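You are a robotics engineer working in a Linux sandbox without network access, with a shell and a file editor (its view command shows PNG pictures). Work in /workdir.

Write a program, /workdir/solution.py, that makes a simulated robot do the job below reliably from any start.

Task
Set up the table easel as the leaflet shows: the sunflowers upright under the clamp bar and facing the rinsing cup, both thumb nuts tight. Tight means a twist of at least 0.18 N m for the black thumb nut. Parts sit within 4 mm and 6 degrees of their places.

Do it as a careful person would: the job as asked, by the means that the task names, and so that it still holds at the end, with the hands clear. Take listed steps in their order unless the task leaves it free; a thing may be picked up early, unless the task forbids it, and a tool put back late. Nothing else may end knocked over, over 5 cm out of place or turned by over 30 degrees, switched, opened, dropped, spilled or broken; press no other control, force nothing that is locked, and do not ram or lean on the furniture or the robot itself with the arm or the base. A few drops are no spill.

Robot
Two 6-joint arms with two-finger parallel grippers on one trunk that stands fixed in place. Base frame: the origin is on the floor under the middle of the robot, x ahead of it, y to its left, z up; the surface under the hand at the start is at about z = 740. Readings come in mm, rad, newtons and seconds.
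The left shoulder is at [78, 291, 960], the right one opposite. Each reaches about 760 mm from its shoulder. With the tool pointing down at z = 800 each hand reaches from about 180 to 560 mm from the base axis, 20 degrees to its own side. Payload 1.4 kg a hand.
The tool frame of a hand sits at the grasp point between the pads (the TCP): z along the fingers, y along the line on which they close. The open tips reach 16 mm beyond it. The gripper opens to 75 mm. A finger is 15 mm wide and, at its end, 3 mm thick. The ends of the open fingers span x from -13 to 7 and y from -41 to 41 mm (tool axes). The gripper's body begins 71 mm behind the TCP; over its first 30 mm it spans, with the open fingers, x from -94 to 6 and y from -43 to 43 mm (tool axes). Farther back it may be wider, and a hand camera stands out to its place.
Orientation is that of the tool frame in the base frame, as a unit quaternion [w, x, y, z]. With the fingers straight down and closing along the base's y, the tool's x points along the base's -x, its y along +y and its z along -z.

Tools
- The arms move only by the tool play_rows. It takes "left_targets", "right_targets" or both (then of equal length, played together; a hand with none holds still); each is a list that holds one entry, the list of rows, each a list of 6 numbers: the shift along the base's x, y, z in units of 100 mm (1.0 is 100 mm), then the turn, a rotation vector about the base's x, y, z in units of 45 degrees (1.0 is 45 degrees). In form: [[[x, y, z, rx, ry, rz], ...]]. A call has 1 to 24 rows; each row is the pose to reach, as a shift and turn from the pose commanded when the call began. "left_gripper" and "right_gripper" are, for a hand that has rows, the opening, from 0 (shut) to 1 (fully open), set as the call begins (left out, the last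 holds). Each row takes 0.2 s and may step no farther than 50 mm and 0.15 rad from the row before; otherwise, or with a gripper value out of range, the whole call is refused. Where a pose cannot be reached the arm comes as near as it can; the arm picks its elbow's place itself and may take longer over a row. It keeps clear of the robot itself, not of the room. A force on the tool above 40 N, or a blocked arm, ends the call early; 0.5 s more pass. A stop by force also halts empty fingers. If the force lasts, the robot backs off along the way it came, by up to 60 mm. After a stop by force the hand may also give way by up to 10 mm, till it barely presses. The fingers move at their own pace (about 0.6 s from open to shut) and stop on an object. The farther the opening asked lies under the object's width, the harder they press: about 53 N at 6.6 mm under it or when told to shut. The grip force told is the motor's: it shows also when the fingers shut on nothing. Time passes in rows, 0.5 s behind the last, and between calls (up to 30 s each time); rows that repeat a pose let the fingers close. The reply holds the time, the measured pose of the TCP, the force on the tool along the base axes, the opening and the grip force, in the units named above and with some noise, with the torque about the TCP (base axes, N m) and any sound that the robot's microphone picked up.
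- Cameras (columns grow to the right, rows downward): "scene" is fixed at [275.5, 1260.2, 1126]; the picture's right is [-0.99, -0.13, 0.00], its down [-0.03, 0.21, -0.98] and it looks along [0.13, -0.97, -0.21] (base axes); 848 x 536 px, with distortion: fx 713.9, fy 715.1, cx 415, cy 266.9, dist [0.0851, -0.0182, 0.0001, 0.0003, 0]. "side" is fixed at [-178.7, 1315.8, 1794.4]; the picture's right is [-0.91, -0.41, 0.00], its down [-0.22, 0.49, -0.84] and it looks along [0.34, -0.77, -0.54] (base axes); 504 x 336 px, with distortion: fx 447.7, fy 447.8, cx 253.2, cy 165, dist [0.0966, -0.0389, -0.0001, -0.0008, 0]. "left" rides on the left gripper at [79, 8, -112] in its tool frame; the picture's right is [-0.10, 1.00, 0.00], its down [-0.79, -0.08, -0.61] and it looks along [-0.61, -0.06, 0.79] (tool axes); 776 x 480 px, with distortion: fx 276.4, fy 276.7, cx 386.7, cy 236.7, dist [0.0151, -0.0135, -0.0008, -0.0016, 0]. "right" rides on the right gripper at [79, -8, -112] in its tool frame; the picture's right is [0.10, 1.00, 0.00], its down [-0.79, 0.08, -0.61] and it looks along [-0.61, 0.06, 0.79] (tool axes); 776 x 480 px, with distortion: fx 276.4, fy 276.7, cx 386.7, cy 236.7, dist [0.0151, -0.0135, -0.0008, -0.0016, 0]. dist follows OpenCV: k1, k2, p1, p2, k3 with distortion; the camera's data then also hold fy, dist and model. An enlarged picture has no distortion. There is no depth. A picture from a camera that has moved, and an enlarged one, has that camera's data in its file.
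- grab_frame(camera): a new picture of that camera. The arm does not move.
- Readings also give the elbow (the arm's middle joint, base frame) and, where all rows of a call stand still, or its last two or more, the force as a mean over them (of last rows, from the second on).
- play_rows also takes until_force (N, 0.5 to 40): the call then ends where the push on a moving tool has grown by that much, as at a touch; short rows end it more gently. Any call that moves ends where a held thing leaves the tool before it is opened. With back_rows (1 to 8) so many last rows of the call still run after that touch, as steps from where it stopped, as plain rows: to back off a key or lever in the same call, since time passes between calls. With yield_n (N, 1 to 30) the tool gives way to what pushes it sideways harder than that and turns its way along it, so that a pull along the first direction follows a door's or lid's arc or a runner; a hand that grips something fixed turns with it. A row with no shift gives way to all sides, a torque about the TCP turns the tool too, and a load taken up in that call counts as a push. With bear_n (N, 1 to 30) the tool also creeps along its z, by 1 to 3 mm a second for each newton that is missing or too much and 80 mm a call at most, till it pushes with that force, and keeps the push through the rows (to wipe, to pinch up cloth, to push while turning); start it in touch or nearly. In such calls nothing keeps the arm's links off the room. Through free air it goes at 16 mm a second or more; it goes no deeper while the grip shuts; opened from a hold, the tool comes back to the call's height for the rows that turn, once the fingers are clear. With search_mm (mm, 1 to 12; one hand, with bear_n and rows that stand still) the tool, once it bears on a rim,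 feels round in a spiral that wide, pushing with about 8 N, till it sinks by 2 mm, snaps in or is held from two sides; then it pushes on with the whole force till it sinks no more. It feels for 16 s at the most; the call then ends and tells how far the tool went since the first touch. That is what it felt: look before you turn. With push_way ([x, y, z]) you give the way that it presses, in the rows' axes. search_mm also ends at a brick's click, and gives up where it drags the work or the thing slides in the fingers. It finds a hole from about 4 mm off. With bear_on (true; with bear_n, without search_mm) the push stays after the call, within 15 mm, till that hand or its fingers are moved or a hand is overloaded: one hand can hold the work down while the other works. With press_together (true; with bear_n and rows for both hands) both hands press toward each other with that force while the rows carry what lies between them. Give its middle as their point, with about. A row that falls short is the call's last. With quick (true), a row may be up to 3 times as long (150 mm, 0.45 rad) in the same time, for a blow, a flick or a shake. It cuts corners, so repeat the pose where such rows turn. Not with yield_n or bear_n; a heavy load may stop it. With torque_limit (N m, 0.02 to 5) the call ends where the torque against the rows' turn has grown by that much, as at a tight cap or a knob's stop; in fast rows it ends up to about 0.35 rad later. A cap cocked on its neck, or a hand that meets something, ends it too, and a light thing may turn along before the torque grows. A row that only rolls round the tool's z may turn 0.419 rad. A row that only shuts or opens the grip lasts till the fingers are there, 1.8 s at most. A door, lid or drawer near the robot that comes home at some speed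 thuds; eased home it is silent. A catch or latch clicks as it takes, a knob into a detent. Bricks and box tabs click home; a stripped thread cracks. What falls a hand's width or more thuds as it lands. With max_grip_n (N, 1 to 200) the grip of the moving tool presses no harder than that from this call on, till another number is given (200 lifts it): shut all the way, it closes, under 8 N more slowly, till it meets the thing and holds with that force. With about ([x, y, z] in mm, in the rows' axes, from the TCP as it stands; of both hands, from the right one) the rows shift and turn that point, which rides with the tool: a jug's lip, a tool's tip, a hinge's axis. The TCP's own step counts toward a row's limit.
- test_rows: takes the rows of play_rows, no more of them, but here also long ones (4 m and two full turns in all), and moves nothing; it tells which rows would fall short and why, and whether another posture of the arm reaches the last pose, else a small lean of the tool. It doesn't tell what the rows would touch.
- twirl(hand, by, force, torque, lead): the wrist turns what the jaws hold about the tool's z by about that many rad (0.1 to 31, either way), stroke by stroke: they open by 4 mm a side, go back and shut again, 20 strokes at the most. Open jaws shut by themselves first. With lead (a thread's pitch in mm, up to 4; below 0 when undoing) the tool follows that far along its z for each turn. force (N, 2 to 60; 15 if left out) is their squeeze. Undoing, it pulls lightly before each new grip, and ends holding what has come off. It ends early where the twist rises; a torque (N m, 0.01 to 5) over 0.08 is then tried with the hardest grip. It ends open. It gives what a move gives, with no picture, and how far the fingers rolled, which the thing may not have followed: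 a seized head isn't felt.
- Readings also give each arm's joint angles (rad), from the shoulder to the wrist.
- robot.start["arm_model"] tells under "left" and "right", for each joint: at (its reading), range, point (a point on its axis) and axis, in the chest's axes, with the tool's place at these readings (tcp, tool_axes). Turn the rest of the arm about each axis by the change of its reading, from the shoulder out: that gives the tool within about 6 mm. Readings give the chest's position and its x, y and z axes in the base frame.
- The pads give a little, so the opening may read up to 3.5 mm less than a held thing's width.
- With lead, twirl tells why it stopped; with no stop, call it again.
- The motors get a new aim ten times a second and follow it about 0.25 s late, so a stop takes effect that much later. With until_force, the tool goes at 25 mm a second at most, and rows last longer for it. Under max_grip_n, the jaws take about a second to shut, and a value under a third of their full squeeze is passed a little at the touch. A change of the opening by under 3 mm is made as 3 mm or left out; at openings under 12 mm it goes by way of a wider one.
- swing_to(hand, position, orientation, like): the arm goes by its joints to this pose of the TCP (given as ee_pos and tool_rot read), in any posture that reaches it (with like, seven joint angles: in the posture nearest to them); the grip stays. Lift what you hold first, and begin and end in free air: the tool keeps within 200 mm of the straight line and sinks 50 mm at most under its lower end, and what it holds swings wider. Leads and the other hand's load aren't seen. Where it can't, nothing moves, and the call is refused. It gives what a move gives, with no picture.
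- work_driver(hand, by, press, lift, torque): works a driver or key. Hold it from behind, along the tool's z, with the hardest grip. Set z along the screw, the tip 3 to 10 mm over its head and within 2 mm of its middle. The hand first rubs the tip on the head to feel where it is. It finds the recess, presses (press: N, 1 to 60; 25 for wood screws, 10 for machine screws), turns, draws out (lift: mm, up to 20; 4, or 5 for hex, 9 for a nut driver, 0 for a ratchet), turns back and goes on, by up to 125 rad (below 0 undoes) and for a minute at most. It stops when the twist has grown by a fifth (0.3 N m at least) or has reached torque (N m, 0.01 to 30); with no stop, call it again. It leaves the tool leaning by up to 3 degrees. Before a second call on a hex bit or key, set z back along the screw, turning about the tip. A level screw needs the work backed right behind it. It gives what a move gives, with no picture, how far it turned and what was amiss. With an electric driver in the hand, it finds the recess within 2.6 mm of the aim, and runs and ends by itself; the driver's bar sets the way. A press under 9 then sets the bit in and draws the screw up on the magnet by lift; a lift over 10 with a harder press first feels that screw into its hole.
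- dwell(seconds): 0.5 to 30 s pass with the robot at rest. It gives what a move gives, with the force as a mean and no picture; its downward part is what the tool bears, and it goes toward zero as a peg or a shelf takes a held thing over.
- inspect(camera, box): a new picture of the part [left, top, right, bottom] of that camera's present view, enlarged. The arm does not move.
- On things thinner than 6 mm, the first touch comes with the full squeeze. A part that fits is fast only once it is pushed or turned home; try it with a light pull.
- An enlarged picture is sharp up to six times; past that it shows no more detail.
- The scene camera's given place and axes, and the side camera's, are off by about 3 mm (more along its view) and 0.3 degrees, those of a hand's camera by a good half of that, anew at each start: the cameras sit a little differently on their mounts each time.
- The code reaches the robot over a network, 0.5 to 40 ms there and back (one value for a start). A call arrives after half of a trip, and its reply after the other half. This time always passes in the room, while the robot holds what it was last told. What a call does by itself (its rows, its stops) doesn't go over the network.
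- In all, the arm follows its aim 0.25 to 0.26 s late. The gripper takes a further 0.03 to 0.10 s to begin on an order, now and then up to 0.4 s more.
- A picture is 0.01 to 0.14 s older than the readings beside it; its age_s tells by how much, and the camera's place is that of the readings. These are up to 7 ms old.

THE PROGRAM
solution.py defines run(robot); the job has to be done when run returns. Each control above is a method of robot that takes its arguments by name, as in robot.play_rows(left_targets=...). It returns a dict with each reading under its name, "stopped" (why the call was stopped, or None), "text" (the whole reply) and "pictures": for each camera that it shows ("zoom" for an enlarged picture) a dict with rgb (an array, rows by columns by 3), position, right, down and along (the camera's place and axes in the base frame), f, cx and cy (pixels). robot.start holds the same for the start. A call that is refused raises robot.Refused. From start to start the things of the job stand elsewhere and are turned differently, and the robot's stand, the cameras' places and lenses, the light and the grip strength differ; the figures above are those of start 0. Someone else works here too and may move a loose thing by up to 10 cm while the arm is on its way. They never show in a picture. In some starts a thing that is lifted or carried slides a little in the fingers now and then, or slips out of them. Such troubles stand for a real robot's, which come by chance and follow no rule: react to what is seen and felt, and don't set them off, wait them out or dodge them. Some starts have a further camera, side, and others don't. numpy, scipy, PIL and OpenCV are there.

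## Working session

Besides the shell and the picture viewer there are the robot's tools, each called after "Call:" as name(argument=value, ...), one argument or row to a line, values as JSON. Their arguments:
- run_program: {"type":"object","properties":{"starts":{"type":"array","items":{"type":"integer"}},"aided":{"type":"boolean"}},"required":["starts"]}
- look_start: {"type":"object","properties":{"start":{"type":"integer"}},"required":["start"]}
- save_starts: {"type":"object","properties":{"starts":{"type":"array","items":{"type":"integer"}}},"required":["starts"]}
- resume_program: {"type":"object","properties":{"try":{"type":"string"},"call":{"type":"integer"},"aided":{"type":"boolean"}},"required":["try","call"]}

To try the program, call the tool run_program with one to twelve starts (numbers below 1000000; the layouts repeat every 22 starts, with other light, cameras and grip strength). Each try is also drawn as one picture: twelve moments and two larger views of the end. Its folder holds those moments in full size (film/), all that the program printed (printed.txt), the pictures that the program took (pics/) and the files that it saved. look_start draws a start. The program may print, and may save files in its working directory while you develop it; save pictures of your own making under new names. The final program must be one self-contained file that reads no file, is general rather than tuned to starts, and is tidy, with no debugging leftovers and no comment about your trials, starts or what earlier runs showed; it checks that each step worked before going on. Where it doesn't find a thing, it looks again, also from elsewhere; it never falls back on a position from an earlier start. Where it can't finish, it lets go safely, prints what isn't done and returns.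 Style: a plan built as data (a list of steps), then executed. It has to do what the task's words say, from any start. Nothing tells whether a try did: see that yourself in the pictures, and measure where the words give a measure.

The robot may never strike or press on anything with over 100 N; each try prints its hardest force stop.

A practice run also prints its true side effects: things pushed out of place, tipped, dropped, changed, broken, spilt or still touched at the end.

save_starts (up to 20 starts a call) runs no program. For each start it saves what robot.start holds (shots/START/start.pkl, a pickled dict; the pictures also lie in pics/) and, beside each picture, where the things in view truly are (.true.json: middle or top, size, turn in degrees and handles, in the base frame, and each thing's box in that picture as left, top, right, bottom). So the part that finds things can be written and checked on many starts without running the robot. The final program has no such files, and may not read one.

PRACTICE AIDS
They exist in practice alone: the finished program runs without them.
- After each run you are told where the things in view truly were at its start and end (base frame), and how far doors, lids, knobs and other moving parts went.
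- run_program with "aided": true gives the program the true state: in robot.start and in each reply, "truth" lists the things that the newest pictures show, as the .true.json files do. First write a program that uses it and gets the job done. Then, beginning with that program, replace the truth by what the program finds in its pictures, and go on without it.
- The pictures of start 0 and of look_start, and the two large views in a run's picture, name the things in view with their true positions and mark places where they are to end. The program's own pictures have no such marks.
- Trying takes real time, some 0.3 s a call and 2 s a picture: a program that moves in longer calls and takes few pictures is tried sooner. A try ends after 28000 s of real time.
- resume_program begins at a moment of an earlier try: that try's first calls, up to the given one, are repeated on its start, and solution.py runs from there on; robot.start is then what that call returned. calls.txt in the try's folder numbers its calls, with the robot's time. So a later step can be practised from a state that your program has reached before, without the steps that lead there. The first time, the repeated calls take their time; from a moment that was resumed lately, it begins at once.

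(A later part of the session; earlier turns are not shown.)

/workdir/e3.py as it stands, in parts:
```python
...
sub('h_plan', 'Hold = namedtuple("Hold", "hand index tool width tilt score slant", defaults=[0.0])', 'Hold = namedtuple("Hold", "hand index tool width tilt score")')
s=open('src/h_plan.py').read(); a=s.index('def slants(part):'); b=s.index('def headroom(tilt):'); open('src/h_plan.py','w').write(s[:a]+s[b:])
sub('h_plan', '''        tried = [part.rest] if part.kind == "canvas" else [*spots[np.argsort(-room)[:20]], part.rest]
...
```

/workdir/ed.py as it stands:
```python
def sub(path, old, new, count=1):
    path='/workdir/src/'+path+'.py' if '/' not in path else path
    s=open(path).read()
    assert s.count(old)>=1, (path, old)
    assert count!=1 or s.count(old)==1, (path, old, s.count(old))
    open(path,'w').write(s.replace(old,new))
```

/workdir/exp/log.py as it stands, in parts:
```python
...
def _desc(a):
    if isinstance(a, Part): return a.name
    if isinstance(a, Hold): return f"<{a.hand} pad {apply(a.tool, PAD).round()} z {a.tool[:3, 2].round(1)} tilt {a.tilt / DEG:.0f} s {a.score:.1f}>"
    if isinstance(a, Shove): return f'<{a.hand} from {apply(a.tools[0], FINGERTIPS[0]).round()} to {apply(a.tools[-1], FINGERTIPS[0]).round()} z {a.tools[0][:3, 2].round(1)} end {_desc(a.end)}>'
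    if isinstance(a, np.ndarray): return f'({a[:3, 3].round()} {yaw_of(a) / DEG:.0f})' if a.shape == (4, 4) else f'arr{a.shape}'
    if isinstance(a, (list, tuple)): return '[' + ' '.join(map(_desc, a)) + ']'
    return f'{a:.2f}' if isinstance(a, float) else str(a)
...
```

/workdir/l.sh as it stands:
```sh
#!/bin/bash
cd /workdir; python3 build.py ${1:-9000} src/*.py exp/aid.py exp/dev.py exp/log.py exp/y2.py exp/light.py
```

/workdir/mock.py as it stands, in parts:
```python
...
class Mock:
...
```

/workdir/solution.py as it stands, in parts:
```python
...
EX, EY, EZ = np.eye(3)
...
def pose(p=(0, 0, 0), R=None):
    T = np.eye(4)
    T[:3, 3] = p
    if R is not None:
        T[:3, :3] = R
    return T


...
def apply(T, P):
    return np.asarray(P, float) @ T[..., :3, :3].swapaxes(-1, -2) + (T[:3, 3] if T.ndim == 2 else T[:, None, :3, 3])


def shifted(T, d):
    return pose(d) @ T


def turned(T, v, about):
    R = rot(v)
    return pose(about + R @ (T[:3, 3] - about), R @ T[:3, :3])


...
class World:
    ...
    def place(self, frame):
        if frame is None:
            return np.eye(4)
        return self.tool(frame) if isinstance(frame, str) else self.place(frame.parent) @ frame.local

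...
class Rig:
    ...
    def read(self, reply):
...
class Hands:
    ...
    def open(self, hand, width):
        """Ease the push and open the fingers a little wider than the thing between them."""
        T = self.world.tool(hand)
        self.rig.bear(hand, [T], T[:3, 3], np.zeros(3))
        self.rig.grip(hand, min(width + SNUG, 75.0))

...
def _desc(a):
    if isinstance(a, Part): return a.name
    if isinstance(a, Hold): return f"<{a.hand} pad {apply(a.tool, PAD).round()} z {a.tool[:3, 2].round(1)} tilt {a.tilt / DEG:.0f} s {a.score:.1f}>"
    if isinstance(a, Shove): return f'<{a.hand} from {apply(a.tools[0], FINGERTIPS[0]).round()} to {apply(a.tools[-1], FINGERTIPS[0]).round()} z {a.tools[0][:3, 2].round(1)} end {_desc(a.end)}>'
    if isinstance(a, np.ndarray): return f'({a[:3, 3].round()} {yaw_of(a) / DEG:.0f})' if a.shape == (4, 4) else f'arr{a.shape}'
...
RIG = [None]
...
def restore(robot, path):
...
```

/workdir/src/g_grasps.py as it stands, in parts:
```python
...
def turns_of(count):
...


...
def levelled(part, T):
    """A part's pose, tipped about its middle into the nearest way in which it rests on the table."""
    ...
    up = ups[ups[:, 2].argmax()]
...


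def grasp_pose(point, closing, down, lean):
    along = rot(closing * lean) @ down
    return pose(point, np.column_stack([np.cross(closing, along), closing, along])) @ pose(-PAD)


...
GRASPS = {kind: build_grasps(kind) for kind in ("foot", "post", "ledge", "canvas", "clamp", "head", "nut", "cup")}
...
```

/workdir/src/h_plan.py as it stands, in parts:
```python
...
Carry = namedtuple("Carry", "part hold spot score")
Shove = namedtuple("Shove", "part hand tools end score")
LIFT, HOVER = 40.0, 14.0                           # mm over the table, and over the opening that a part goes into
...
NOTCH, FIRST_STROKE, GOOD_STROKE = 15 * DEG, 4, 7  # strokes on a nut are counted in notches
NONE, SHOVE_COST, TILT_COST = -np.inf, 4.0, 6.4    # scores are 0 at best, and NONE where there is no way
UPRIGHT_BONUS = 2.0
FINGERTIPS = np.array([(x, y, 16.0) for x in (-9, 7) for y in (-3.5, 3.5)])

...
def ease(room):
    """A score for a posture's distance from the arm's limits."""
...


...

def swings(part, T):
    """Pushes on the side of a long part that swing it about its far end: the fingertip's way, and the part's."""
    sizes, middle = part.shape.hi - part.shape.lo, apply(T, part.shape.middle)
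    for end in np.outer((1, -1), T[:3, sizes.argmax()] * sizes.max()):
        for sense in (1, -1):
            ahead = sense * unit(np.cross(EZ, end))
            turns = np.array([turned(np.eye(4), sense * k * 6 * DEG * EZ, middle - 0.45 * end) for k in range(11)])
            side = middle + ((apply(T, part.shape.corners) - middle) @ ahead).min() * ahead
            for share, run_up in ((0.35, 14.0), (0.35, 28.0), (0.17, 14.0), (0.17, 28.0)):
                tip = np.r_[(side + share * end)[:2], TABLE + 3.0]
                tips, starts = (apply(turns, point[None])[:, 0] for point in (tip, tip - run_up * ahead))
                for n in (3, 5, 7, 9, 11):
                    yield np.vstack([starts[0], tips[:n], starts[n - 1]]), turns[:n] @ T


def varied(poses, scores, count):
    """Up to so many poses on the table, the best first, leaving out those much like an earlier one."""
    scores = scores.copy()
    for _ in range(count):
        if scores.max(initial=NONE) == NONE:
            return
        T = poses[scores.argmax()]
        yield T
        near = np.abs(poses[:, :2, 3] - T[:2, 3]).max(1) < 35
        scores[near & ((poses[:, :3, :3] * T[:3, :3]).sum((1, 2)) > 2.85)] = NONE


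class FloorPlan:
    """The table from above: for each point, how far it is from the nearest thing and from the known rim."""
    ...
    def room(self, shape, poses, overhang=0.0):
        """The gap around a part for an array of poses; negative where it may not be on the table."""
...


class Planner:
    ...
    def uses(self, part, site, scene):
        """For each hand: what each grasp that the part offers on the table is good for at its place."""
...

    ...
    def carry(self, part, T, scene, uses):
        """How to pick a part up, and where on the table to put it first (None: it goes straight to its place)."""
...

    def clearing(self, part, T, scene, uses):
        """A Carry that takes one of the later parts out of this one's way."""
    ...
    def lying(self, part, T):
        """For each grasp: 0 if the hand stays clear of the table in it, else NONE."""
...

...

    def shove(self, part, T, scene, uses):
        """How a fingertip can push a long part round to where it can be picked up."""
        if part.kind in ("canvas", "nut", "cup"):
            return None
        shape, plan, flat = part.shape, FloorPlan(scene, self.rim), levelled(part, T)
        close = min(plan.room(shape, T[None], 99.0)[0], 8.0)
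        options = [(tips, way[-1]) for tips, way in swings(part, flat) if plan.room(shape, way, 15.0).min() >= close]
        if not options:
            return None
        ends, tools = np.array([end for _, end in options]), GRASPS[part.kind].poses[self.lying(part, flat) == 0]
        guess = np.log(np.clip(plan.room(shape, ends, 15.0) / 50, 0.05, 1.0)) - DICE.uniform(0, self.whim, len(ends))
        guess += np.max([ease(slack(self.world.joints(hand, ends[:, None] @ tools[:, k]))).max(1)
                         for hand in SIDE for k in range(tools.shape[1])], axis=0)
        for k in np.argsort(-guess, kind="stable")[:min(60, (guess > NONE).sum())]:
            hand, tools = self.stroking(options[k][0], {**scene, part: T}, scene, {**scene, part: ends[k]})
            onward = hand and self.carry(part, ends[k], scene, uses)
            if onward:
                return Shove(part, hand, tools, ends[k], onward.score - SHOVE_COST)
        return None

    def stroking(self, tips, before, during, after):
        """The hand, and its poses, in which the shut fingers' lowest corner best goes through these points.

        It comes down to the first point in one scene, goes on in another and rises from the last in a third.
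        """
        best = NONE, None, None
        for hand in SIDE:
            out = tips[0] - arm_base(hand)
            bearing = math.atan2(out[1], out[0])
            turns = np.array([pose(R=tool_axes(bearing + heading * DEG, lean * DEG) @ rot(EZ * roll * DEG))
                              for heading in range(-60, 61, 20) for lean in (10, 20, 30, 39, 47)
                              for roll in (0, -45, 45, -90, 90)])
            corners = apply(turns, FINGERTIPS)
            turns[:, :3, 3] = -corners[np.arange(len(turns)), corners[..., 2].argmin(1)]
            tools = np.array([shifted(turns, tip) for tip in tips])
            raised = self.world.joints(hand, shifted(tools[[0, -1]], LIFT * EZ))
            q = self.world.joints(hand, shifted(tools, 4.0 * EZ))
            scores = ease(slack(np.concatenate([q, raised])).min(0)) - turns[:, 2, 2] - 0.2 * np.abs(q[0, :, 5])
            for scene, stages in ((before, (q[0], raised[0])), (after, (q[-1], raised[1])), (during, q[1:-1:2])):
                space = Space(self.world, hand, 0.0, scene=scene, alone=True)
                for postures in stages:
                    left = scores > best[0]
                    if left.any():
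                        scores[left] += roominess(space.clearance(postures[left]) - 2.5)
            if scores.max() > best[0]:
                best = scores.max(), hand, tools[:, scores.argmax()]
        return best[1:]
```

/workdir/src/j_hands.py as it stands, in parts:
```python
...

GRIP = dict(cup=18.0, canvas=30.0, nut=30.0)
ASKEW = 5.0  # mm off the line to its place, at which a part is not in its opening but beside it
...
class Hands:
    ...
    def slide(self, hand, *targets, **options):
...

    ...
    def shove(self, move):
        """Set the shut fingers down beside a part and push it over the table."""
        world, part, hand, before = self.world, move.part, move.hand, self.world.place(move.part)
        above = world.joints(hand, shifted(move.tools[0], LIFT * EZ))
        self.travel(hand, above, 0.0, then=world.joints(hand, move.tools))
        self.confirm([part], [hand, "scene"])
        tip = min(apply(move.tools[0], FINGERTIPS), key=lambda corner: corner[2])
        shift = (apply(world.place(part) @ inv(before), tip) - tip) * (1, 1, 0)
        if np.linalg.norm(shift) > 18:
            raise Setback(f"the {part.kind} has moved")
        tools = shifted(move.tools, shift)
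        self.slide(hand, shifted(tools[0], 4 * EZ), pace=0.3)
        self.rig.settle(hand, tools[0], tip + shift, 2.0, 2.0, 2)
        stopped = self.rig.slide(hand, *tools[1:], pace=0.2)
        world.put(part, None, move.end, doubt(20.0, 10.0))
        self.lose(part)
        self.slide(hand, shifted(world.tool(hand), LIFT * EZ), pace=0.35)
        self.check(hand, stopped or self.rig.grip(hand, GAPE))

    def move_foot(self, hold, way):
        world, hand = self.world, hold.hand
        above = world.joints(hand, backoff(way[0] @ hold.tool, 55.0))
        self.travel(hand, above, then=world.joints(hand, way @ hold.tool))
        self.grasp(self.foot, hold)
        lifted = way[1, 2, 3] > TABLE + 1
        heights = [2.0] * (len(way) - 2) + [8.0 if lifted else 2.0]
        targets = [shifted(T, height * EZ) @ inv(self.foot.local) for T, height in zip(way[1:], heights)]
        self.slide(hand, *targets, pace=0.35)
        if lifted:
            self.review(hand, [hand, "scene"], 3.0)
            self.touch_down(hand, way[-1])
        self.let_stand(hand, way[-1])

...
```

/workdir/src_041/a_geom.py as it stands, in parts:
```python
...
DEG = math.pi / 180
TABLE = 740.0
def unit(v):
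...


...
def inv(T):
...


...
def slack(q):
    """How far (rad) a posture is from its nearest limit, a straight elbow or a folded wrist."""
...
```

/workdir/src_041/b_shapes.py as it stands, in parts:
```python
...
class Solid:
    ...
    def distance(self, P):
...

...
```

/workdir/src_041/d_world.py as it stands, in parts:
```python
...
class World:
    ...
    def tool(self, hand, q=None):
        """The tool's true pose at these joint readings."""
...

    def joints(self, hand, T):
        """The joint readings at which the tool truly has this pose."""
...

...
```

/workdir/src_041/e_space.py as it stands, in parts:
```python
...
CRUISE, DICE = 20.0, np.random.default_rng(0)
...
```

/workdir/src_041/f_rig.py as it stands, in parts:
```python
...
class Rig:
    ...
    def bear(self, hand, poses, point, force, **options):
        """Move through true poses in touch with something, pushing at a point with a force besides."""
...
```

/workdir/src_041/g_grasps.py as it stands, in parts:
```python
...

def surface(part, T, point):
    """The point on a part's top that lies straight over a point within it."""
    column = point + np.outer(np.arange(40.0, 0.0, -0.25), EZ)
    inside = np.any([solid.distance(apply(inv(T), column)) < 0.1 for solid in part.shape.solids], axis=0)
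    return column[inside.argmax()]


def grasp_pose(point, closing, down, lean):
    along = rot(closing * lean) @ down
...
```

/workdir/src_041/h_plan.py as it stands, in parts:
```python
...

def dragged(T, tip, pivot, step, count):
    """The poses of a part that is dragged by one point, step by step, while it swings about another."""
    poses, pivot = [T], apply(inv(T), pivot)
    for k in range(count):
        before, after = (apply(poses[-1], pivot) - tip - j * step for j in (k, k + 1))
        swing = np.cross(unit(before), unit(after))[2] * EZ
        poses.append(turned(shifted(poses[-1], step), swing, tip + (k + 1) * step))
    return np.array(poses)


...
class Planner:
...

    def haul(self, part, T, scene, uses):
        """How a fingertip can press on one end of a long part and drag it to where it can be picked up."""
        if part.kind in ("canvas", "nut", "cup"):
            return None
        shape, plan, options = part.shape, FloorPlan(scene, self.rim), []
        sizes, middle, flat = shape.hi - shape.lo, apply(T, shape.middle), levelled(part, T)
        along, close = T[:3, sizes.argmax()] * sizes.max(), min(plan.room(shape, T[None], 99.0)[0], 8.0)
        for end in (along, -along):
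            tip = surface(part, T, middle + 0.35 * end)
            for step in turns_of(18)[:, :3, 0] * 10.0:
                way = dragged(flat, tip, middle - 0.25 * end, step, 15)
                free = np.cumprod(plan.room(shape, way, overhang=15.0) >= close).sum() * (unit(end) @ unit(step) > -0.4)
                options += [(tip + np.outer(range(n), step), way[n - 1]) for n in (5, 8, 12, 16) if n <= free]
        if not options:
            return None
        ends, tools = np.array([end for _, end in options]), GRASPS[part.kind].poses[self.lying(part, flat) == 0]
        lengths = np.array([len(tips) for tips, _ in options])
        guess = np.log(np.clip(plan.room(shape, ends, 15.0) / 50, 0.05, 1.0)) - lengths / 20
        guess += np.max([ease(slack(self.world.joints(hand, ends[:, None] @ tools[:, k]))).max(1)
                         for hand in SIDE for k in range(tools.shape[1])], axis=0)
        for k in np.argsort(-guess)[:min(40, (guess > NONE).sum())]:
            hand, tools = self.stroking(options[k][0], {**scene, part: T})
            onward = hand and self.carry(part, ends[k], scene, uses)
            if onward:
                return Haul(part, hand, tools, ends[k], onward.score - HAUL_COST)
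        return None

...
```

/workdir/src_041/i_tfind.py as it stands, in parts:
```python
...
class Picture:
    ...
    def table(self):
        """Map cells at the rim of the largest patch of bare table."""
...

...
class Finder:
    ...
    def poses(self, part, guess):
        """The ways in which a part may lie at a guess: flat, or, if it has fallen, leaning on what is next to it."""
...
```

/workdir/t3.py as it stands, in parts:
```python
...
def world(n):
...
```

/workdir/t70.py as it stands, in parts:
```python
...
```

```bash
cd /workdir; cat > t83.py <<'E'
import sys, time, glob, pickle, numpy as np, mock, solution as S
from solution import *
src = open('/workdir/src_041/h_plan.py').read()
import re
old = open('/workdir/src_041/g_grasps.py').read()
exec(old[old.index('def surface'):old.index('def grasp_pose')], S.__dict__)
exec(src[src.index('def dragged'):src.index('def varied')], S.__dict__)
S.Haul = S.namedtuple("Haul", "part hand tools end score"); S.HAUL_COST = 4.0
exec('class Old(Planner):\n' + src[src.index('    def haul('):], S.__dict__)
rng = np.random.default_rng(int(sys.argv[1])); t0 = time.time(); rows = []
runs = sorted(glob.glob('runs/041_start*') + glob.glob('runs/043_start*'))
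while time.time() - t0 < float(sys.argv[2]):
    run = rng.choice(runs); k, name = [(2, 'post1'), (3, 'post2'), (5, 'ledge'), (7, 'clamp'), (8, 'head')][rng.integers(5)]
    job, _ = S.restore(mock.Mock(0), f'{run}/step{k:02d}.pkl'); S.RIG[0] = job.rig
    w, pl = job.world, job.planner; part = w.parts[name]; oldp = S.Old.__new__(S.Old); oldp.__dict__ = pl.__dict__
    scene = pl.scene(part); T0 = w.place(part); site = w.place(job.foot); uses = pl.uses(part, site, scene); plan = FloorPlan(scene, pl.rim)
    for j in range(12):
        a = rng.uniform(0, 7); T = shifted(turned(T0, EZ * rng.normal(0, 0.15), apply(T0, part.shape.middle)), rng.uniform(30, 100) * np.array([np.cos(a), np.sin(a), 0]))
        if plan.room(part.shape, T[None], 5)[0] < 10: continue
        part.local = T
        if pl.carry(part, T, scene, uses): rows.append((name, 'carry')); continue
        c = pl.clearing(part, T, scene, uses); s = pl.shove(part, T, scene, uses); h = oldp.haul(part, T, scene, uses)
        rows.append((name, 'C' * bool(c) + 'S' * bool(s) + 'H' * bool(h) or 'none'))
        print(run[5:], name, S._desc(pose(apply(T, part.shape.middle), T[:3, :3])), rows[-1][1], flush=True)
        pickle.dump((run, k, name, T), open(f'/tmp/hard_{sys.argv[1]}_{len(rows)}_{rows[-1][1]}.pkl', 'wb'))
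import collections; print(collections.Counter(r[1] for r in rows))
E
export OMP_NUM_THREADS=1 OPENBLAS_NUM_THREADS=1; (timeout 560 python3 t83.py 1 420 > /tmp/a.txt 2>&1 &) ; timeout 560 python3 t83.py 2 420 > /tmp/b.txt 2>&1; sleep 15; cat /tmp/a.txt /tmp/b.txt
```

```text
041_start71 ledge ([ 329. -309.  753.] 87) SH
043_start86 post1 ([371. 142. 747.] -80) CH
043_start86 post1 ([485. 107. 747.] -90) C
043_start86 post1 ([400. 107. 747.] -83) CH
043_start86 post1 ([481. 107. 747.] -102) C
043_start86 post1 ([484. 127. 747.] -82) C
043_start89 ledge ([ 680. -408.  753.] -65) C
043_start89 ledge ([ 728. -357.  753.] -59) SH
043_start89 ledge ([ 666. -323.  753.] -70) H
041_start63 head ([ 656. -153.  747.] 91) SH
041_start63 head ([ 590. -109.  747.] 93) SH
041_start63 head ([657. -77. 747.] 87) SH
041_start63 head ([ 652. -125.  747.] 85) SH
041_start63 head ([ 669. -169.  747.] 103) SH
043_start86 post1 ([471. 109. 747.] -74) C
043_start86 post1 ([460.  71. 747.] -91) C
043_start86 post1 ([497. 108. 747.] -87) C
043_start86 post1 ([381.  98. 747.] -105) CS
043_start86 post1 ([479.  86. 747.] -93) C
043_start86 post1 ([464. 101. 747.] -96) C
Counter({'carry': 443, 'C': 9, 'SH': 7, 'CH': 2, 'H': 1, 'CS': 1})
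041_start63 head ([ 664. -143.  747.] 91) SH
041_start63 head ([600. -86. 747.] 96) SH
041_start63 head ([ 691. -164.  747.] 82) SH
041_start63 head ([ 648. -179.  747.] 95) SH
041_start63 head ([ 638. -112.  747.] 96) SH
041_start63 head ([ 693. -110.  747.] 92) SH
041_start65 post2 ([540. -51. 747.] -101) SH
041_start67 ledge ([ 679. -283.  753.] -64) H
041_start67 ledge ([ 707. -387.  753.] -68) H
041_start67 ledge ([ 700. -402.  753.] -68) H
041_start67 ledge ([ 728. -375.  753.] -55) H
041_start67 ledge ([ 681. -293.  753.] -70) H
041_start67 ledge ([ 670. -430.  753.] -81) SH
041_start67 ledge ([ 768. -383.  753.] -73) none
041_start67 ledge ([ 700. -440.  753.] -52) CH
043_start89 ledge ([ 664. -392.  753.] -54) CH
043_start89 ledge ([ 656. -277.  753.] -62) H
043_start89 ledge ([ 672. -289.  753.] -66) H
043_start89 ledge ([ 669. -309.  753.] -65) H
043_start89 ledge ([ 698. -457.  753.] -54) CH
043_start89 ledge ([ 708. -457.  753.] -49) CH
043_start89 ledge ([ 718. -404.  753.] -70) H
043_start89 head ([614. 404. 747.] 108) SH
041_start67 ledge ([ 757. -422.  753.] -65) H
041_start67 ledge ([ 696. -317.  753.] -70) H
041_start67 ledge ([ 692. -319.  753.] -63) H
041_start67 ledge ([ 734. -343.  753.] -57) H
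041_start67 ledge ([ 652. -338.  753.] -82) none
041_start67 ledge ([ 725. -375.  753.] -69) H
041_start67 ledge ([ 704. -442.  753.] -63) none
041_start63 head ([ 620. -177.  747.] 106) SH
041_start63 head ([ 651. -159.  747.] 84) SH
041_start63 head ([ 644. -170.  747.] 113) SH
041_start63 head ([ 658. -168.  747.] 88) SH
041_start63 head ([655. -75. 747.] 84) SH
041_start63 head ([ 624. -109.  747.] 88) SH
Counter({'carry': 1186, 'SH': 15, 'H': 14, 'CH': 4, 'none': 3})
```

```bash
cd /workdir; cat > e20.py <<'E'
from ed import sub
sub('g_grasps', '''def grasp_pose(''', '''def surface(part, T, point):
    """The point on a part's top that lies straight over a point within it."""
    column = point + np.outer(np.arange(40.0, 0.0, -0.25), EZ)
    inside = np.any([solid.distance(apply(inv(T), column)) < 0.1 for solid in part.shape.solids], axis=0)
    return column[inside.argmax()]


def grasp_pose(''')
s = open('src/h_plan.py').read()
a, b = s.index('def swings'), s.index('def varied')
s = s[:a] + '''def lengthwise(part, T):
    """A long part's middle, and its length as a vector to either end."""
    sizes = part.shape.hi - part.shape.lo
    return [(apply(T, part.shape.middle), sign * sizes.max() * T[:3, sizes.argmax()]) for sign in (1, -1)]


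def swings(part, T):
    """Pushes on the side of a long part that swing it about its far end: the fingertip's way, and the part's."""
    for middle, end in lengthwise(part, T):
        for sense in (1, -1):
            ahead = sense * unit(np.cross(EZ, end))
            turns = np.array([turned(np.eye(4), sense * k * 6 * DEG * EZ, middle - 0.45 * end) for k in range(11)])
            side = middle + ((apply(T, part.shape.corners) - middle) @ ahead).min() * ahead
            for share, run_up in ((0.35, 14.0), (0.35, 28.0), (0.17, 14.0), (0.17, 28.0)):
                tip = np.r_[(side + share * end)[:2], TABLE + SKIM]
                tips, starts = (apply(turns, point[None])[:, 0] for point in (tip, tip - run_up * ahead))
                for n in (3, 5, 7, 9, 11):
                    yield np.vstack([starts[0], tips[:n], starts[n - 1]]), turns[:n] @ T


def drags(part, T):
    """The same for pulls with a fingertip on the top of one end, behind which the rest of the part trails."""
    for middle, end in lengthwise(part, T):
        tip, pivot = surface(part, T, middle + 0.35 * end) + SKIM * EZ, apply(inv(T), middle - 0.25 * end)
        for step in (step for step in turns_of(18)[:, :3, 0] * 10.0 if unit(end) @ unit(step) > -0.4):
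            tips, way = tip + np.outer(range(16), step), [T]
            for before, after in zip(tips, tips[1:]):
                swing = np.cross(*(unit(apply(way[-1], pivot) - point) for point in (before, after)))[2]
                way.append(turned(shifted(way[-1], step), swing * EZ, after))
            for n in (5, 8, 12, 16):
                yield tips[:n], np.array(way[:n])


''' + s[b:]
a, b = s.index('    def shove('), s.index('    def stroking(')
s = s[:a] + '''    def shove(self, part, T, scene, uses):
        """How a fingertip can push a long part, or else drag it, to where it can be picked up."""
        if part.kind in ("canvas", "nut", "cup"):
            return None
        shape, plan, flat = part.shape, FloorPlan(scene, self.rim), levelled(part, T)
        close, grips = min(plan.room(shape, T[None], 99.0)[0], 8.0), GRASPS[part.kind].poses[self.lying(part, flat) == 0]
        for strokes, cost in ((swings, SWING_COST), (drags, DRAG_COST)):
            options = [(tips, way[-1]) for tips, way in strokes(part, flat) if plan.room(shape, way, 15.0).min() >= close]
            if not options:
                continue
            ends = np.array([end for _, end in options])
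            guess = np.log(np.clip(plan.room(shape, ends, 15.0) / 50, 0.05, 1.0)) - DICE.uniform(0, self.whim, len(ends))
            guess += np.max([ease(slack(self.world.joints(hand, ends[:, None] @ grips[:, k]))).max(1)
                             for hand in SIDE for k in range(grips.shape[1])], axis=0)
            for k in np.argsort(-guess, kind="stable")[:min(50, (guess > NONE).sum())]:
                hand, tools = self.stroking(options[k][0], {**scene, part: T}, scene, {**scene, part: ends[k]})
                onward = hand and self.carry(part, ends[k], scene, uses)
                if onward:
                    return Shove(part, hand, tools, strokes is drags, ends[k], onward.score - cost)
        return None

''' + s[b:]
s = s.replace('"part hand tools end score"', '"part hand tools pressed end score"')
s = s.replace('''NONE, SHOVE_COST, TILT_COST = -np.inf, 4.0, 6.4    # scores are 0 at best, and NONE where there is no way
UPRIGHT_BONUS = 2.0
''', '''SKIM = 3.0                                         # mm that a fingertip stays over the table or a part's top
NONE, UPRIGHT_BONUS = -np.inf, 2.0                 # scores are 0 at best, and NONE where there is no way
SWING_COST, DRAG_COST, TILT_COST = 4.0, 6.0, 6.4
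''')
s = s.replace('shifted(tools, 4.0 * EZ))', 'shifted(tools, SKIM * EZ))')
open('src/h_plan.py', 'w').write(s)
sub('j_hands', 'GRIP = dict(cup=18.0, canvas=30.0, nut=30.0)', 'GRIP, DRAG_PRESS = dict(cup=18.0, canvas=30.0, nut=30.0), 5.0')
sub('j_hands', '''        """Set the shut fingers down beside a part and push it over the table."""''', '''        """Set the shut fingers down beside a part, or on it, and move it over the table."""''')
sub('j_hands', '''        stopped = self.rig.slide(hand, *tools[1:], pace=0.2)
''', '''        stopped = self.drag(hand, tools, tip + shift) if move.pressed else self.rig.slide(hand, *tools[1:], pace=0.2)
''')
sub('j_hands', '''    def move_foot(''', '''    def drag(self, hand, tools, tip):
        """Press a fingertip on what lies under it and take that along; tells why the robot stopped, if it did."""
        rig, tools, along = self.rig, shifted(tools, -SKIM * EZ), unit(tools[-1, :3, 3] - tools[0, :3, 3])
        stopped = (rig.bear(hand, tools[[0]], tip, -1.5 * EZ) or rig.bear(hand, tools[[0, 0]], tip, -DRAG_PRESS * EZ)
                   or rig.bear(hand, tools, tip, DRAG_PRESS * (0.3 * along - EZ)))
        return rig.bear(hand, [self.world.tool(hand)], tip, np.zeros(3)) or stopped

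    def move_foot(''')
E
python3 e20.py; sed -i "s/return f'<{a.hand} from {apply(a.tools\[0\]/return f'<{\"DRAG\" if a.pressed else \"PUSH\"} {a.hand} from {apply(a.tools[0]/" exp/log.py; ./l.sh 11000; awk 'length>120' src/*.py; export OMP_NUM_THREADS=1 OPENBLAS_NUM_THREADS=1; timeout 500 python3 t80.py runs/043_start85/step01.pkl:head runs/043_start85/step08.pkl:head runs/041_start63/step08.pkl:head runs/041_start71/step05.pkl:ledge
```

```text
        close, grips = min(plan.room(shape, T[None], 99.0)[0], 8.0), GRASPS[part.kind].poses[self.lying(part, flat) == 0]
            options = [(tips, way[-1]) for tips, way in strokes(part, flat) if plan.room(shape, way, 15.0).min() >= close]
            guess = np.log(np.clip(plan.room(shape, ends, 15.0) / 50, 0.05, 1.0)) - DICE.uniform(0, self.whim, len(ends))
runs/043_start85/step01.pkl:head ([ 603. -139.  740.] 92) carry None 0.1s shove ('<PUSH right from [579. -68. 753.] to [637. -67. 753.] z [ 0.5  0.4 -0.8] end ([ 634. -145.  740.] 68)>', np.float64(-5.9), 7) 0.1s
runs/043_start85/step08.pkl:head ([650. -99. 740.] 82) carry None 0.1s shove ('<DRAG left from [665. -25. 762.] to [590. 105. 762.] z [ 0.7 -0.1 -0.7] end ([604.  35. 740.] 110)>', np.float64(-9.5), 16) 1.9s
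runs/041_start63/step08.pkl:head ([ 605. -144.  740.] 92) carry None 0.2s shove ('<PUSH right from [577. -85. 743.] to [635. -85. 743.] z [ 0.5  0.2 -0.9] end ([ 637. -149.  740.] 68)>', np.float64(-5.1), 7) 0.9s
runs/041_start71/step05.pkl:ledge ([ 302. -342.  740.] 86) carry None 0.3s shove ('<PUSH right from [ 266. -431.  747.] to [ 303. -438.  747.] z [ 0.2 -0.3 -0.9] end ([ 322. -344.  740.] 98)>', np.float64(-9.0), 5) 0.5s
```

```bash
cd /workdir; cat > e21.py <<'E'
s = open('src/h_plan.py').read()
a, b = s.index('    def shove('), s.index('    def stroking(')
s = s[:a] + '''    def shove(self, part, T, scene, uses):
        """How a fingertip can push a long part, or else drag it, to where it can be picked up."""
        if part.kind in ("canvas", "nut", "cup"):
            return None
        for strokes, cost in ((swings, SWING_COST), (drags, DRAG_COST)):
            for tips, end in self.promising(part, T, scene, strokes):
                hand, tools = self.stroking(tips, {**scene, part: T}, scene, {**scene, part: end})
                onward = hand and self.carry(part, end, scene, uses)
                if onward:
                    return Shove(part, hand, tools, strokes is drags, end, onward.score - cost)
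        return None

    def promising(self, part, T, scene, strokes):
        """The fingertip's ways for which there is room, the likeliest first, each with where it leaves the part."""
        shape, plan, flat = part.shape, FloorPlan(scene, self.rim), levelled(part, T)
        close = min(plan.room(shape, T[None], 99.0)[0], 8.0)
        options = [(tips, way[-1]) for tips, way in strokes(part, flat) if plan.room(shape, way, 15.0).min() >= close]
        if not options:
            return []
        ends, tools = np.array([end for _, end in options]), GRASPS[part.kind].poses[self.lying(part, flat) == 0]
        guess = np.log(np.clip(plan.room(shape, ends, 15.0) / 50, 0.05, 1.0)) - [len(tips) / 20 for tips, _ in options]
        guess += np.max([ease(slack(self.world.joints(hand, ends[:, None] @ tools[:, k]))).max(1)
                         for hand in SIDE for k in range(tools.shape[1])], axis=0)
        guess -= DICE.uniform(0.0, self.whim, len(guess))
        return [options[k] for k in np.argsort(-guess, kind="stable")[:min(50, (guess > NONE).sum())]]

''' + s[b:]
open('src/h_plan.py', 'w').write(s)
E
python3 e21.py; ./l.sh 11000; awk 'length>120' src/*.py; export OMP_NUM_THREADS=1 OPENBLAS_NUM_THREADS=1; timeout 500 python3 t80.py runs/043_start85/step01.pkl:head runs/043_start85/step08.pkl:head runs/041_start63/step08.pkl:head runs/041_start71/step05.pkl:ledge; grep -n "saved step08\|saved step01" runs/041_start63/log.txt runs/043_start85/log.txt; grep -n "saved step05" runs/041_start71/log.txt; sed -n '366,367p' runs/041_start63/calls.txt | cut -c1-100;  sed -n '119,120p' runs/041_start71/calls.txt | cut -c1-100; sed -n '36,37p' runs/043_start85/calls.txt | cut -c1-100
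```

```text
runs/043_start85/step01.pkl:head ([ 603. -139.  740.] 92) carry None 0.1s shove ('<PUSH right from [579. -68. 753.] to [637. -67. 753.] z [ 0.5  0.4 -0.8] end ([ 634. -145.  740.] 68)>', np.float64(-5.9), 7) 0.1s
runs/043_start85/step08.pkl:head ([650. -99. 740.] 82) carry None 0.1s shove ('<DRAG right from [ 653. -151.  767.] to [ 622. -176.  767.] z [ 0.5  0.3 -0.8] end ([ 632. -127.  740.] 70)>', np.float64(-7.1), 5) 1.8s
runs/041_start63/step08.pkl:head ([ 605. -144.  740.] 92) carry None 0.2s shove ('<PUSH right from [ 646. -205.  753.] to [ 617. -208.  753.] z [ 0.6 -0.1 -0.8] end ([ 589. -143.  740.] 80)>', np.float64(-4.8), 5) 0.1s
runs/041_start71/step05.pkl:ledge ([ 302. -342.  740.] 86) carry None 0.3s shove ('<PUSH right from [ 266. -431.  747.] to [ 303. -438.  747.] z [ 0.2 -0.3 -0.9] end ([ 322. -344.  740.] 98)>', np.float64(-9.0), 5) 0.5s
runs/041_start63/log.txt:83:## saved step01 at call 37
runs/041_start63/log.txt:430:## saved step08 at call 366
runs/043_start85/log.txt:83:## saved step01 at call 36
runs/043_start85/log.txt:470:## saved step08 at call 375
204:## saved step05 at call 119
366 411.9 s inspect
367 415.1 s play_rows
119 146.7 s inspect
120 158.4 s play_rows
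36 52.7 s inspect
37 62.0 s play_rows
```

```bash
cd /workdir; cat > resume.txt <<'E'
/workdir/runs/041_start63/step08.pkl 411.9 nut1
/workdir/runs/041_start71/step05.pkl 146.7 canvas
/workdir/runs/043_start85/step01.pkl 52.7 post1
E
```

```text
(no output)
```

Call:
resume_program(
  try="041_start63",
  call=366,
)

```text
start 63: the program ran to its end; ended at 457 s after 51 calls; force stops 0; side effects: none; picture: runs/044_start63/film.png
truly, at the start (base frame, mm): easel foot middle [429.0, -243.0, 760.0], turned 11.0 degrees; easel upright middle [447.0, -22.0, 747.0], turned -95.0 degrees; easel upright middle [485.0, 61.0, 747.0], turned -87.0 degrees; easel ledge middle [364.0, -522.0, 753.0], turned -85.0 degrees; sunflower canvas middle [649.0, -394.0, 811.0], turned -83.0 degrees; dark clamp bar middle [476.0, -449.0, 749.0], turned 87.0 degrees; easel head bar middle [610.0, -144.0, 747.0], turned -88.0 degrees; rinsing cup middle [646.0, 230.0, 765.0], turned -27.0 degrees; black thumb nut middle [347.0, 244.0, 747.0], turned 118.0 degrees; black thumb nut middle [373.0, 125.0, 747.0], turned 0.0 degrees; canvas block middle [649.0, -394.0, 749.0], turned -83.0 degrees
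truly, at the end (base frame, mm): easel foot middle [391.0, -68.0, 760.0], turned 86.0 degrees; easel upright middle [372.0, -6.0, 874.0], turned -94.0 degrees; easel upright middle [363.0, -126.0, 874.0], turned -94.0 degrees; easel ledge middle [378.0, -66.0, 819.0], turned 86.0 degrees; sunflower canvas middle [390.0, -68.0, 882.0], turned 86.0 degrees; dark clamp bar middle [380.0, -67.0, 949.0], turned 86.0 degrees; easel head bar middle [368.0, -66.0, 987.0], turned -94.0 degrees; rinsing cup middle [646.0, 230.0, 765.0], turned -27.0 degrees; black thumb nut middle [347.0, 244.0, 747.0], turned 118.0 degrees; black thumb nut middle [373.0, 125.0, 747.0], turned 0.0 degrees
done | 0 setbacks []
```

Call:
resume_program(
  try="041_start71",
  call=119,
)

```text
start 71: the program ran to its end; ended at 262 s after 107 calls; force stops 0; side effects: none; picture: runs/045_start71/film.png
truly, at the start (base frame, mm): easel foot middle [441.0, -90.0, 760.0], turned 174.0 degrees; easel upright middle [433.0, 66.0, 747.0], turned -102.0 degrees; easel upright middle [511.0, 156.0, 747.0], turned -83.0 degrees; easel ledge middle [312.0, -341.0, 753.0], turned 86.0 degrees; sunflower canvas middle [583.0, -333.0, 811.0], turned -113.0 degrees; dark clamp bar middle [433.0, -291.0, 749.0], turned 118.0 degrees; easel head bar middle [416.0, 250.0, 747.0], turned 19.0 degrees; rinsing cup middle [566.0, 329.0, 765.0], turned 174.0 degrees; black thumb nut middle [317.0, 393.0, 747.0], turned 122.0 degrees; black thumb nut middle [283.0, 308.0, 747.0], turned 92.0 degrees; canvas block middle [583.0, -333.0, 749.0], turned -113.0 degrees
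truly, at the end (base frame, mm): easel foot middle [443.0, -98.0, 760.0], turned 180.0 degrees; easel upright middle [383.0, -122.0, 874.0], turned 180.0 degrees; easel upright middle [503.0, -123.0, 874.0], turned 180.0 degrees; easel ledge middle [444.0, -112.0, 819.0], turned 180.0 degrees; sunflower canvas middle [583.0, -333.0, 811.0], turned -113.0 degrees; dark clamp bar middle [433.0, -291.0, 749.0], turned 118.0 degrees; easel head bar middle [416.0, 250.0, 747.0], turned 19.0 degrees; rinsing cup middle [566.0, 329.0, 765.0], turned 174.0 degrees; black thumb nut middle [317.0, 393.0, 747.0], turned 122.0 degrees; black thumb nut middle [283.0, 308.0, 747.0], turned 92.0 degrees; canvas block middle [583.0, -333.0, 749.0], turned -113.0 degrees; leaflet middle [807.0, -168.0, 873.0], turned -89.0 degrees
done | 0 setbacks []
```

Call:
resume_program(
  try="043_start85",
  call=36,
)

```text
start 85: the program ran to its end; ended at 53 s after 0 calls; force stops 0; side effects: none; picture: runs/046_start85/film.png
truly, at the start (base frame, mm): easel foot middle [429.0, -243.0, 760.0], turned 11.0 degrees; easel upright middle [447.0, -22.0, 747.0], turned -95.0 degrees; easel upright middle [485.0, 61.0, 747.0], turned -87.0 degrees; easel ledge middle [364.0, -522.0, 753.0], turned -85.0 degrees; sunflower canvas middle [649.0, -394.0, 811.0], turned -83.0 degrees; dark clamp bar middle [476.0, -449.0, 749.0], turned 87.0 degrees; easel head bar middle [610.0, -144.0, 747.0], turned -88.0 degrees; rinsing cup middle [646.0, 230.0, 765.0], turned -27.0 degrees; black thumb nut middle [347.0, 244.0, 747.0], turned 118.0 degrees; black thumb nut middle [373.0, 125.0, 747.0], turned 0.0 degrees; canvas block middle [649.0, -394.0, 749.0],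 turned -83.0 degrees
truly, at the end (base frame, mm): easel foot middle [429.0, -198.0, 760.0], turned 44.0 degrees; easel upright middle [447.0, -22.0, 747.0], turned -95.0 degrees; easel upright middle [485.0, 61.0, 747.0], turned -87.0 degrees; easel ledge middle [364.0, -522.0, 753.0], turned -85.0 degrees; sunflower canvas middle [649.0, -394.0, 811.0], turned -83.0 degrees; dark clamp bar middle [476.0, -449.0, 749.0], turned 87.0 degrees; easel head bar middle [610.0, -144.0, 747.0], turned -88.0 degrees; rinsing cup middle [646.0, 230.0, 765.0], turned -27.0 degrees; black thumb nut middle [347.0, 244.0, 747.0], turned 118.0 degrees; black thumb nut middle [373.0, 125.0, 747.0], turned 0.0 degrees; canvas block middle [649.0, -394.0, 749.0], turned -83.0 degrees; leaflet middle [834.0, -333.0, 873.0], turned -97.0 degrees
done | 0 setbacks []
```

```bash
cd /workdir; grep -v "see \|bear \|grip " runs/044_start63/log.txt | head -14 | cut -c1-330; echo; grep -v "see \|bear \|grip " runs/045_start71/log.txt | head -24 | cut -c1-330; echo; cat runs/046_start85/log.txt | cut -c1-250; python3 t70.py 044_start63 366-378 2>&1 | tail -20
```

```text
===== [366 412s 267r] put the head bar on the studs
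[366 412s 268r] shove <PUSH right from [ 646. -205.  753.] to [ 617. -208.  753.] z [ 0.6 -0.1 -0.8] end ([ 589. -143.  740.] 80)>
     settle 1.13 
[374 426s 275r] lose head
   ADOPT head [ 592. -144.  747.] x [0.16 0.99 0.  ] up [-0. -0.  1.] TRUTH 
   scanned: foot[384,-69,760]87 leaflet[829,-332,872]-97 canvas[382,-70,883]88 block[637,-394,749]-83 ledge[371,-68,819]87 post1[358,-128,874]87 post2[363,-8,874]86 clamp[373,-68,949]87 head[592,-144,747]81 cup[641,231,765]0 nut1[341,244,747]0 nut2[367,124,747]1
[381 428s 280r] grasp head <right pad [-30.   0.  14.] z [ 0.7  0.  -0.7] tilt 0 s -1.0>
     settle 0.45 
   shut 23.0 59.7
   inhand [-0.52 -0.16 -0.92] [0.41 0.17 0.31] foot [358.84 -67.68] 87.2 h -203.4 d [ -65.74 -234.32] r [ 0.24 -0.03 -
[394 441s 289r] bring right
[395 444s 291r] station left head arr(3, 6)
   inhand [-0.7  -0.08 -0.59] [0.35 0.13 0.19] foot [360.84 -66.4 ] 85.8 h 58.2 d [-2.48  0.32] r [-0.46 -0.11  1.51] 
## saved over_head at call 400

===== [119 146s 89r] slide the ledge down the uprights
[119 146s 91r] shove <PUSH right from [ 266. -431.  747.] to [ 303. -438.  747.] z [ 0.2 -0.3 -0.9] end ([ 322. -344.  740.] 98)>
     settle 0.84 
[125 156s 96r] lose ledge
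   ADOPT ledge [ 330. -342.  753.] x [-0.11  0.99  0.  ] up [ 0. -0.  1.] TRUTH 
   scanned: foot[445,-100,760]180 leaflet[810,-170,872]-89 canvas[584,-336,811]-113 block[584,-336,749]-113 ledge[330,-342,753]96 post1[505,-125,873]180 post2[385,-125,873]-180 clamp[434,-293,749]117 head[419,248,747]19 cup[570,328,765]-1 nut1[285,306,747]-3 nut2[319,391,747]4
[132 159s 102r] grasp ledge <right pad [  0. -11.  15.] z [-0.6  0.  -0.8] tilt 0 s -0.5>
     settle 0.46 
   shut 49.6 52.1
   inhand [ 0.35  0.04 -0.79] [0.16 0.17 0.06] foot [ 444.9  -125.07] 179.9 h -27.5 d [126.87 220.4 ] r [  0.44  -0.46 -8
[144 170s 110r] put_down right ([457. 111. 740.] -144)
[144 170s 110r] park left
   inhand [ 0.4   0.11 -0.99] [0.21 0.14 0.07] foot [ 444.88 -125.11] 179.9 h -24.8 d [  -8.1  -233.96] r [ 0.06 -0.29 36
     settle 0.98 h -60.6 d [ -10.97 -235.28] r [ 0.02 -0.09 36.45] F [-1.7 -2.4  0.9] M [-0.08  0.09  0.03]
[155 193s 129r] release right None
[160 196s 132r] grasp ledge <left pad [ 96. -11.  15.] z [-0.6  0.  -0.8] tilt 0 s -2.0>
[160 196s 132r] park right
     settle 0.84 
   shut 49.6 52.4
   inhand [-0.15  0.13  0.22] [ 0.3   0.04 -0.28] foot [ 445.13 -125.03] 179.9 h -36.4 d [ -10.32 -234.59] r [ 0.47 -1.1  37
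[175 218s 146r] bring left
[177 223s 150r] station right ledge arr(3, 6)
   inhand [-0.41  0.17  0.6 ] [ 0.35  0.18 -0.29] foot [ 444.77 -125.28] 179.8 h 214.8 d [5.22 0.32] r [-1.18 -1.54 -0.67] F
## saved over_ledge at call 182

===== [36 52s 25r] lay the other parts within reach
[36 52s 31r] SITE ([ 404. -177.  740.] 44) -> ([ 404. -177.  740.] 44) score -15.3 evals 7 ledge:-2.9 canvas:-2.8 clamp:-0.9 head:-4.8 nut1:-0.8 nut2:-0.6 cup:-2.4
## saved step02 at call 36
--
367 right 4 t 415.4 aim [ 377.1   -6.2 1041.6] is [ 377.6   -5.5 1043.8] F [2.3 0.6 1.4] w 0.0 None
368 right 9 t 417.8 aim [ 412.7  -11.7 1138.3] is [ 410.1   -9.  1141.9] F [0.8 1.5 1. ] w 0.0 None
369 right 13 t 420.9 aim [ 634.3 -204.1  793.7] is [ 634.2 -199.2  803.7] F [-6.3  0.5  1.7] w 0.0 None
372 right 5 t 422.8 aim [ 638.1 -201.3  756.9] is [ 636.3 -200.1  761.5] F [-9.4 -1.3  2.2] w 0.0 None
373 right 1 t 423.5 aim [ 638.4 -195.9  754.1] is [ 637.  -199.4  759.5] F [-10.6  -2.1   1.6] w 0.0 None
374 right 8 t 425.7 aim [ 608.2 -202.7  753.1] is [ 610.  -202.8  759.8] F [-6.6 -1.3  2. ] w 0.0 None
375 right 4 t 427.0 aim [ 613.5 -202.1  811.9] is [ 610.  -202.5  799.5] F [ 0.3  0.8 -3.1] w 0.0 None
376 right 1 t 428.0 aim [ 613.5 -202.1  811.9] is [ 609.5 -202.6  799.6] F [-0.8 -0.1 -2. ] w 20.1 None
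```

```bash
cd /workdir; cat src/k_nuts.py; grep -n "=====\|tighten the" runs/043_start92/log.txt | cut -c1-200
```

```text
# ---------------------------------------------------------------- turning the nuts

THREAD, LEAD = 6.2, 1.0
TWIST, DRAG = 0.3, 0.15
Effort = namedtuple("Effort", "grip press")
SPIN, DRAW = Effort(20.0, 2.0), Effort(200.0, 7.0)


class Wrench:
    """Turns a nut about its stud, stroke by stroke."""

    def __init__(self, hands):
        self.hands, self.rig, self.world, self.planner = hands, hands.rig, hands.world, hands.planner

    @staticmethod
    def arc(seat, tool, start, end):
        """The poses of a tool that goes clockwise round a nut's seat from one angle to another."""
        angles = np.linspace(start, end, int(abs(end - start) / 0.135) + 2)
        return np.array([seat @ pose(R=rot(-EZ * a)) @ tool for a in angles])

    def turn(self, hand, seat, tool, start, end, press, **options):
        """Turn the gripped nut while pressing on it; tells why the arm stopped, if it did."""
        return self.rig.bear(hand, self.arc(seat, tool, start, end)[1:], seat[:3, 3], -press * EZ, **options)

    def start(self, hand):
        """Work the held nut onto the tip of its stud, give it a first turn and let go."""
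        hands, part = self.hands, self.world.held(hand)
        (mouth, play), = SEATS[part.name].mouths
        for _ in range(5):
            if not hands.caught(part):
                hands.align(hand, part, mouth, play)
                hands.sink(hand, part, THREAD + 0.7, 2.5, patience=3)
                hands.examine(hand, part, 1.0)
        if hands.caught(part):
            seat = hands.seat(part, hands.height(part) - 0.5)
            hands.check(hand, self.turn(hand, seat, inv(part.local), 0.0, FIRST_STROKE * NOTCH, SPIN.press))
            hands.examine(hand, part, 1.0)
        if not hands.caught(part):
            raise Setback("the nut does not go on its stud")
        hands.release(hand, hands.foot)
        hands.suppose(part, THREAD - LEAD * FIRST_STROKE * NOTCH / (2 * math.pi))

    def tighten(self, part):
        """Spin a nut down its thread, draw it tight and look that it sits on the bar."""
        hands, height = self.hands, np.clip(self.hands.height(part), 0.0, THREAD)
        hold, stroke = self.planner.stroke(part, height / 2)
        hand, twists, stiff = hold.hand, [DRAG] * 3, False
        self.approach(part, hold, height, stroke)
        for _ in range(int((height + 3.0) / LEAD * 2 * math.pi / stroke)):
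            near = stiff or height < 0.45 + LEAD * stroke / (2 * math.pi)
            seat = self.take(part, hold, max(height, 0.0), (DRAW if near else SPIN).grip)
            if near:
                twist = self.draw(hand, seat, hold.tool, stroke, twists)
            else:
                twist, stiff = 0.0, self.turn(hand, seat, hold.tool, 0.0, stroke, SPIN.press, torque_limit=TWIST)
            hands.open(hand, hold.width)
            angle = -yaw_of(inv(seat) @ self.world.tool(hand) @ inv(hold.tool))
            angle = np.clip(wrap(angle - stroke / 2) + stroke / 2, 0.0, stroke)
            height -= LEAD * angle / (2 * math.pi)
            if twist >= TWIST:
                print(f"A thumb nut is drawn tight with {twist:.2f} N m.")
                hands.withdraw(hand)
                return hands.inspect(part, [hand, OTHER[hand]] + hands.eyes.fixed)
            hands.slide(hand, *self.arc(seat, hold.tool, angle, 0.0)[1:], pace=1.0)
            hands.suppose(part, max(height, 0.0))
            hands.disturb(2.0 if near or stiff else 0.6)
            hands.confirm([hands.foot], [hand] + ["scene", OTHER[hand]] * bool(near or stiff), hands.focus(part, 0.0))
        raise Setback("the nut does not get tight")

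    def approach(self, part, hold, height, stroke):
        hands, world, hand = self.hands, self.world, hold.hand
        arc = world.joints(hand, self.arc(hands.seat(part, height), hold.tool, 0.0, stroke))
        above = world.joints(hand, backoff(hands.seat(part, height) @ hold.tool, 55.0))
        hands.travel(hand, above, hold.width + SNUG, arc)
        hands.disturb(2.0)
        hands.confirm([hands.foot], [hand, "scene"], hands.focus(part, 0.0))
        hands.slide(hand, backoff(hands.seat(part, height) @ hold.tool, 15.0), pace=0.4)
        hands.confirm([hands.foot], [hand], hands.focus(part, 0.0))
        hands.slide(hand, hands.seat(part, height) @ hold.tool, pace=0.3)

    def take(self, part, hold, height, force):
        """Shut the fingers on a nut that is on its stud; returns the nut's seat at that height."""
        seat = self.hands.seat(part, height)
        self.rig.settle(hold.hand, seat @ hold.tool, seat[:3, 3], 1.4, 1.5, 2)
        if not self.hands.squeeze(hold.hand, hold.width, force):
            self.rig.grip(hold.hand, hold.width + GAPE)
            part.sure = False
            raise Setback("the fingers did not get hold of the nut")
        return seat

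    def draw(self, hand, seat, tool, stroke, twists):
        """Turn in small steps until the twist, less the arm's own drag, comes up to TWIST; returns that twist."""
        angle, recent = 0.0, [0.0, 0.0]
        while angle < stroke and min(recent[-2:]) < TWIST:
            step = min((2.0 if recent[-1] > 0.1 else 6.0) * DEG, stroke - angle + 1e-6)
            self.hands.check(hand, self.turn(hand, seat, tool, angle, angle + step, DRAW.press))
            reply, lever = self.rig.reply, self.world.tool(hand)[:3, 3] - seat[:3, 3]
            twist = reply[hand + "_ft_torque"][2] + np.cross(lever / 1000, reply[hand + "_contact_force"])[2]
            recent.append(twist - np.median(twists))
            twists += [twist] * int(recent[-1] < 0.1)
            angle += step
        return min(recent[-2:])
1:===== [0 0s 7r] find the parts
68:===== [21 16s 81r] stand the foot within reach
84:===== [36 47s 189r] lay the other parts within reach
87:===== [36 47s 201r] put the first upright into the foot
156:===== [103 113s 272r] put the second upright into the foot
232:===== [171 176s 348r] stand the easel within reach
235:===== [171 176s 352r] slide the ledge down the uprights
335:===== [268 283s 505r] stand the canvas in the ledge
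396:===== [312 326s 559r] slide the clamp bar onto the canvas
488:===== [374 377s 631r] put the head bar on the studs
532:===== [417 422s 683r] tighten the first thumb nut
592:tighten the first thumb nut: the nut does not go on its stud
624:tighten the first thumb nut: the foot is not where it was expected
936:===== [750 810s 1285r] tighten the second thumb nut
1191:===== [993 1140s 1739r] set the rinsing cup in its recess
1233:===== [1034 1178s 1787r] take the hands clear
```

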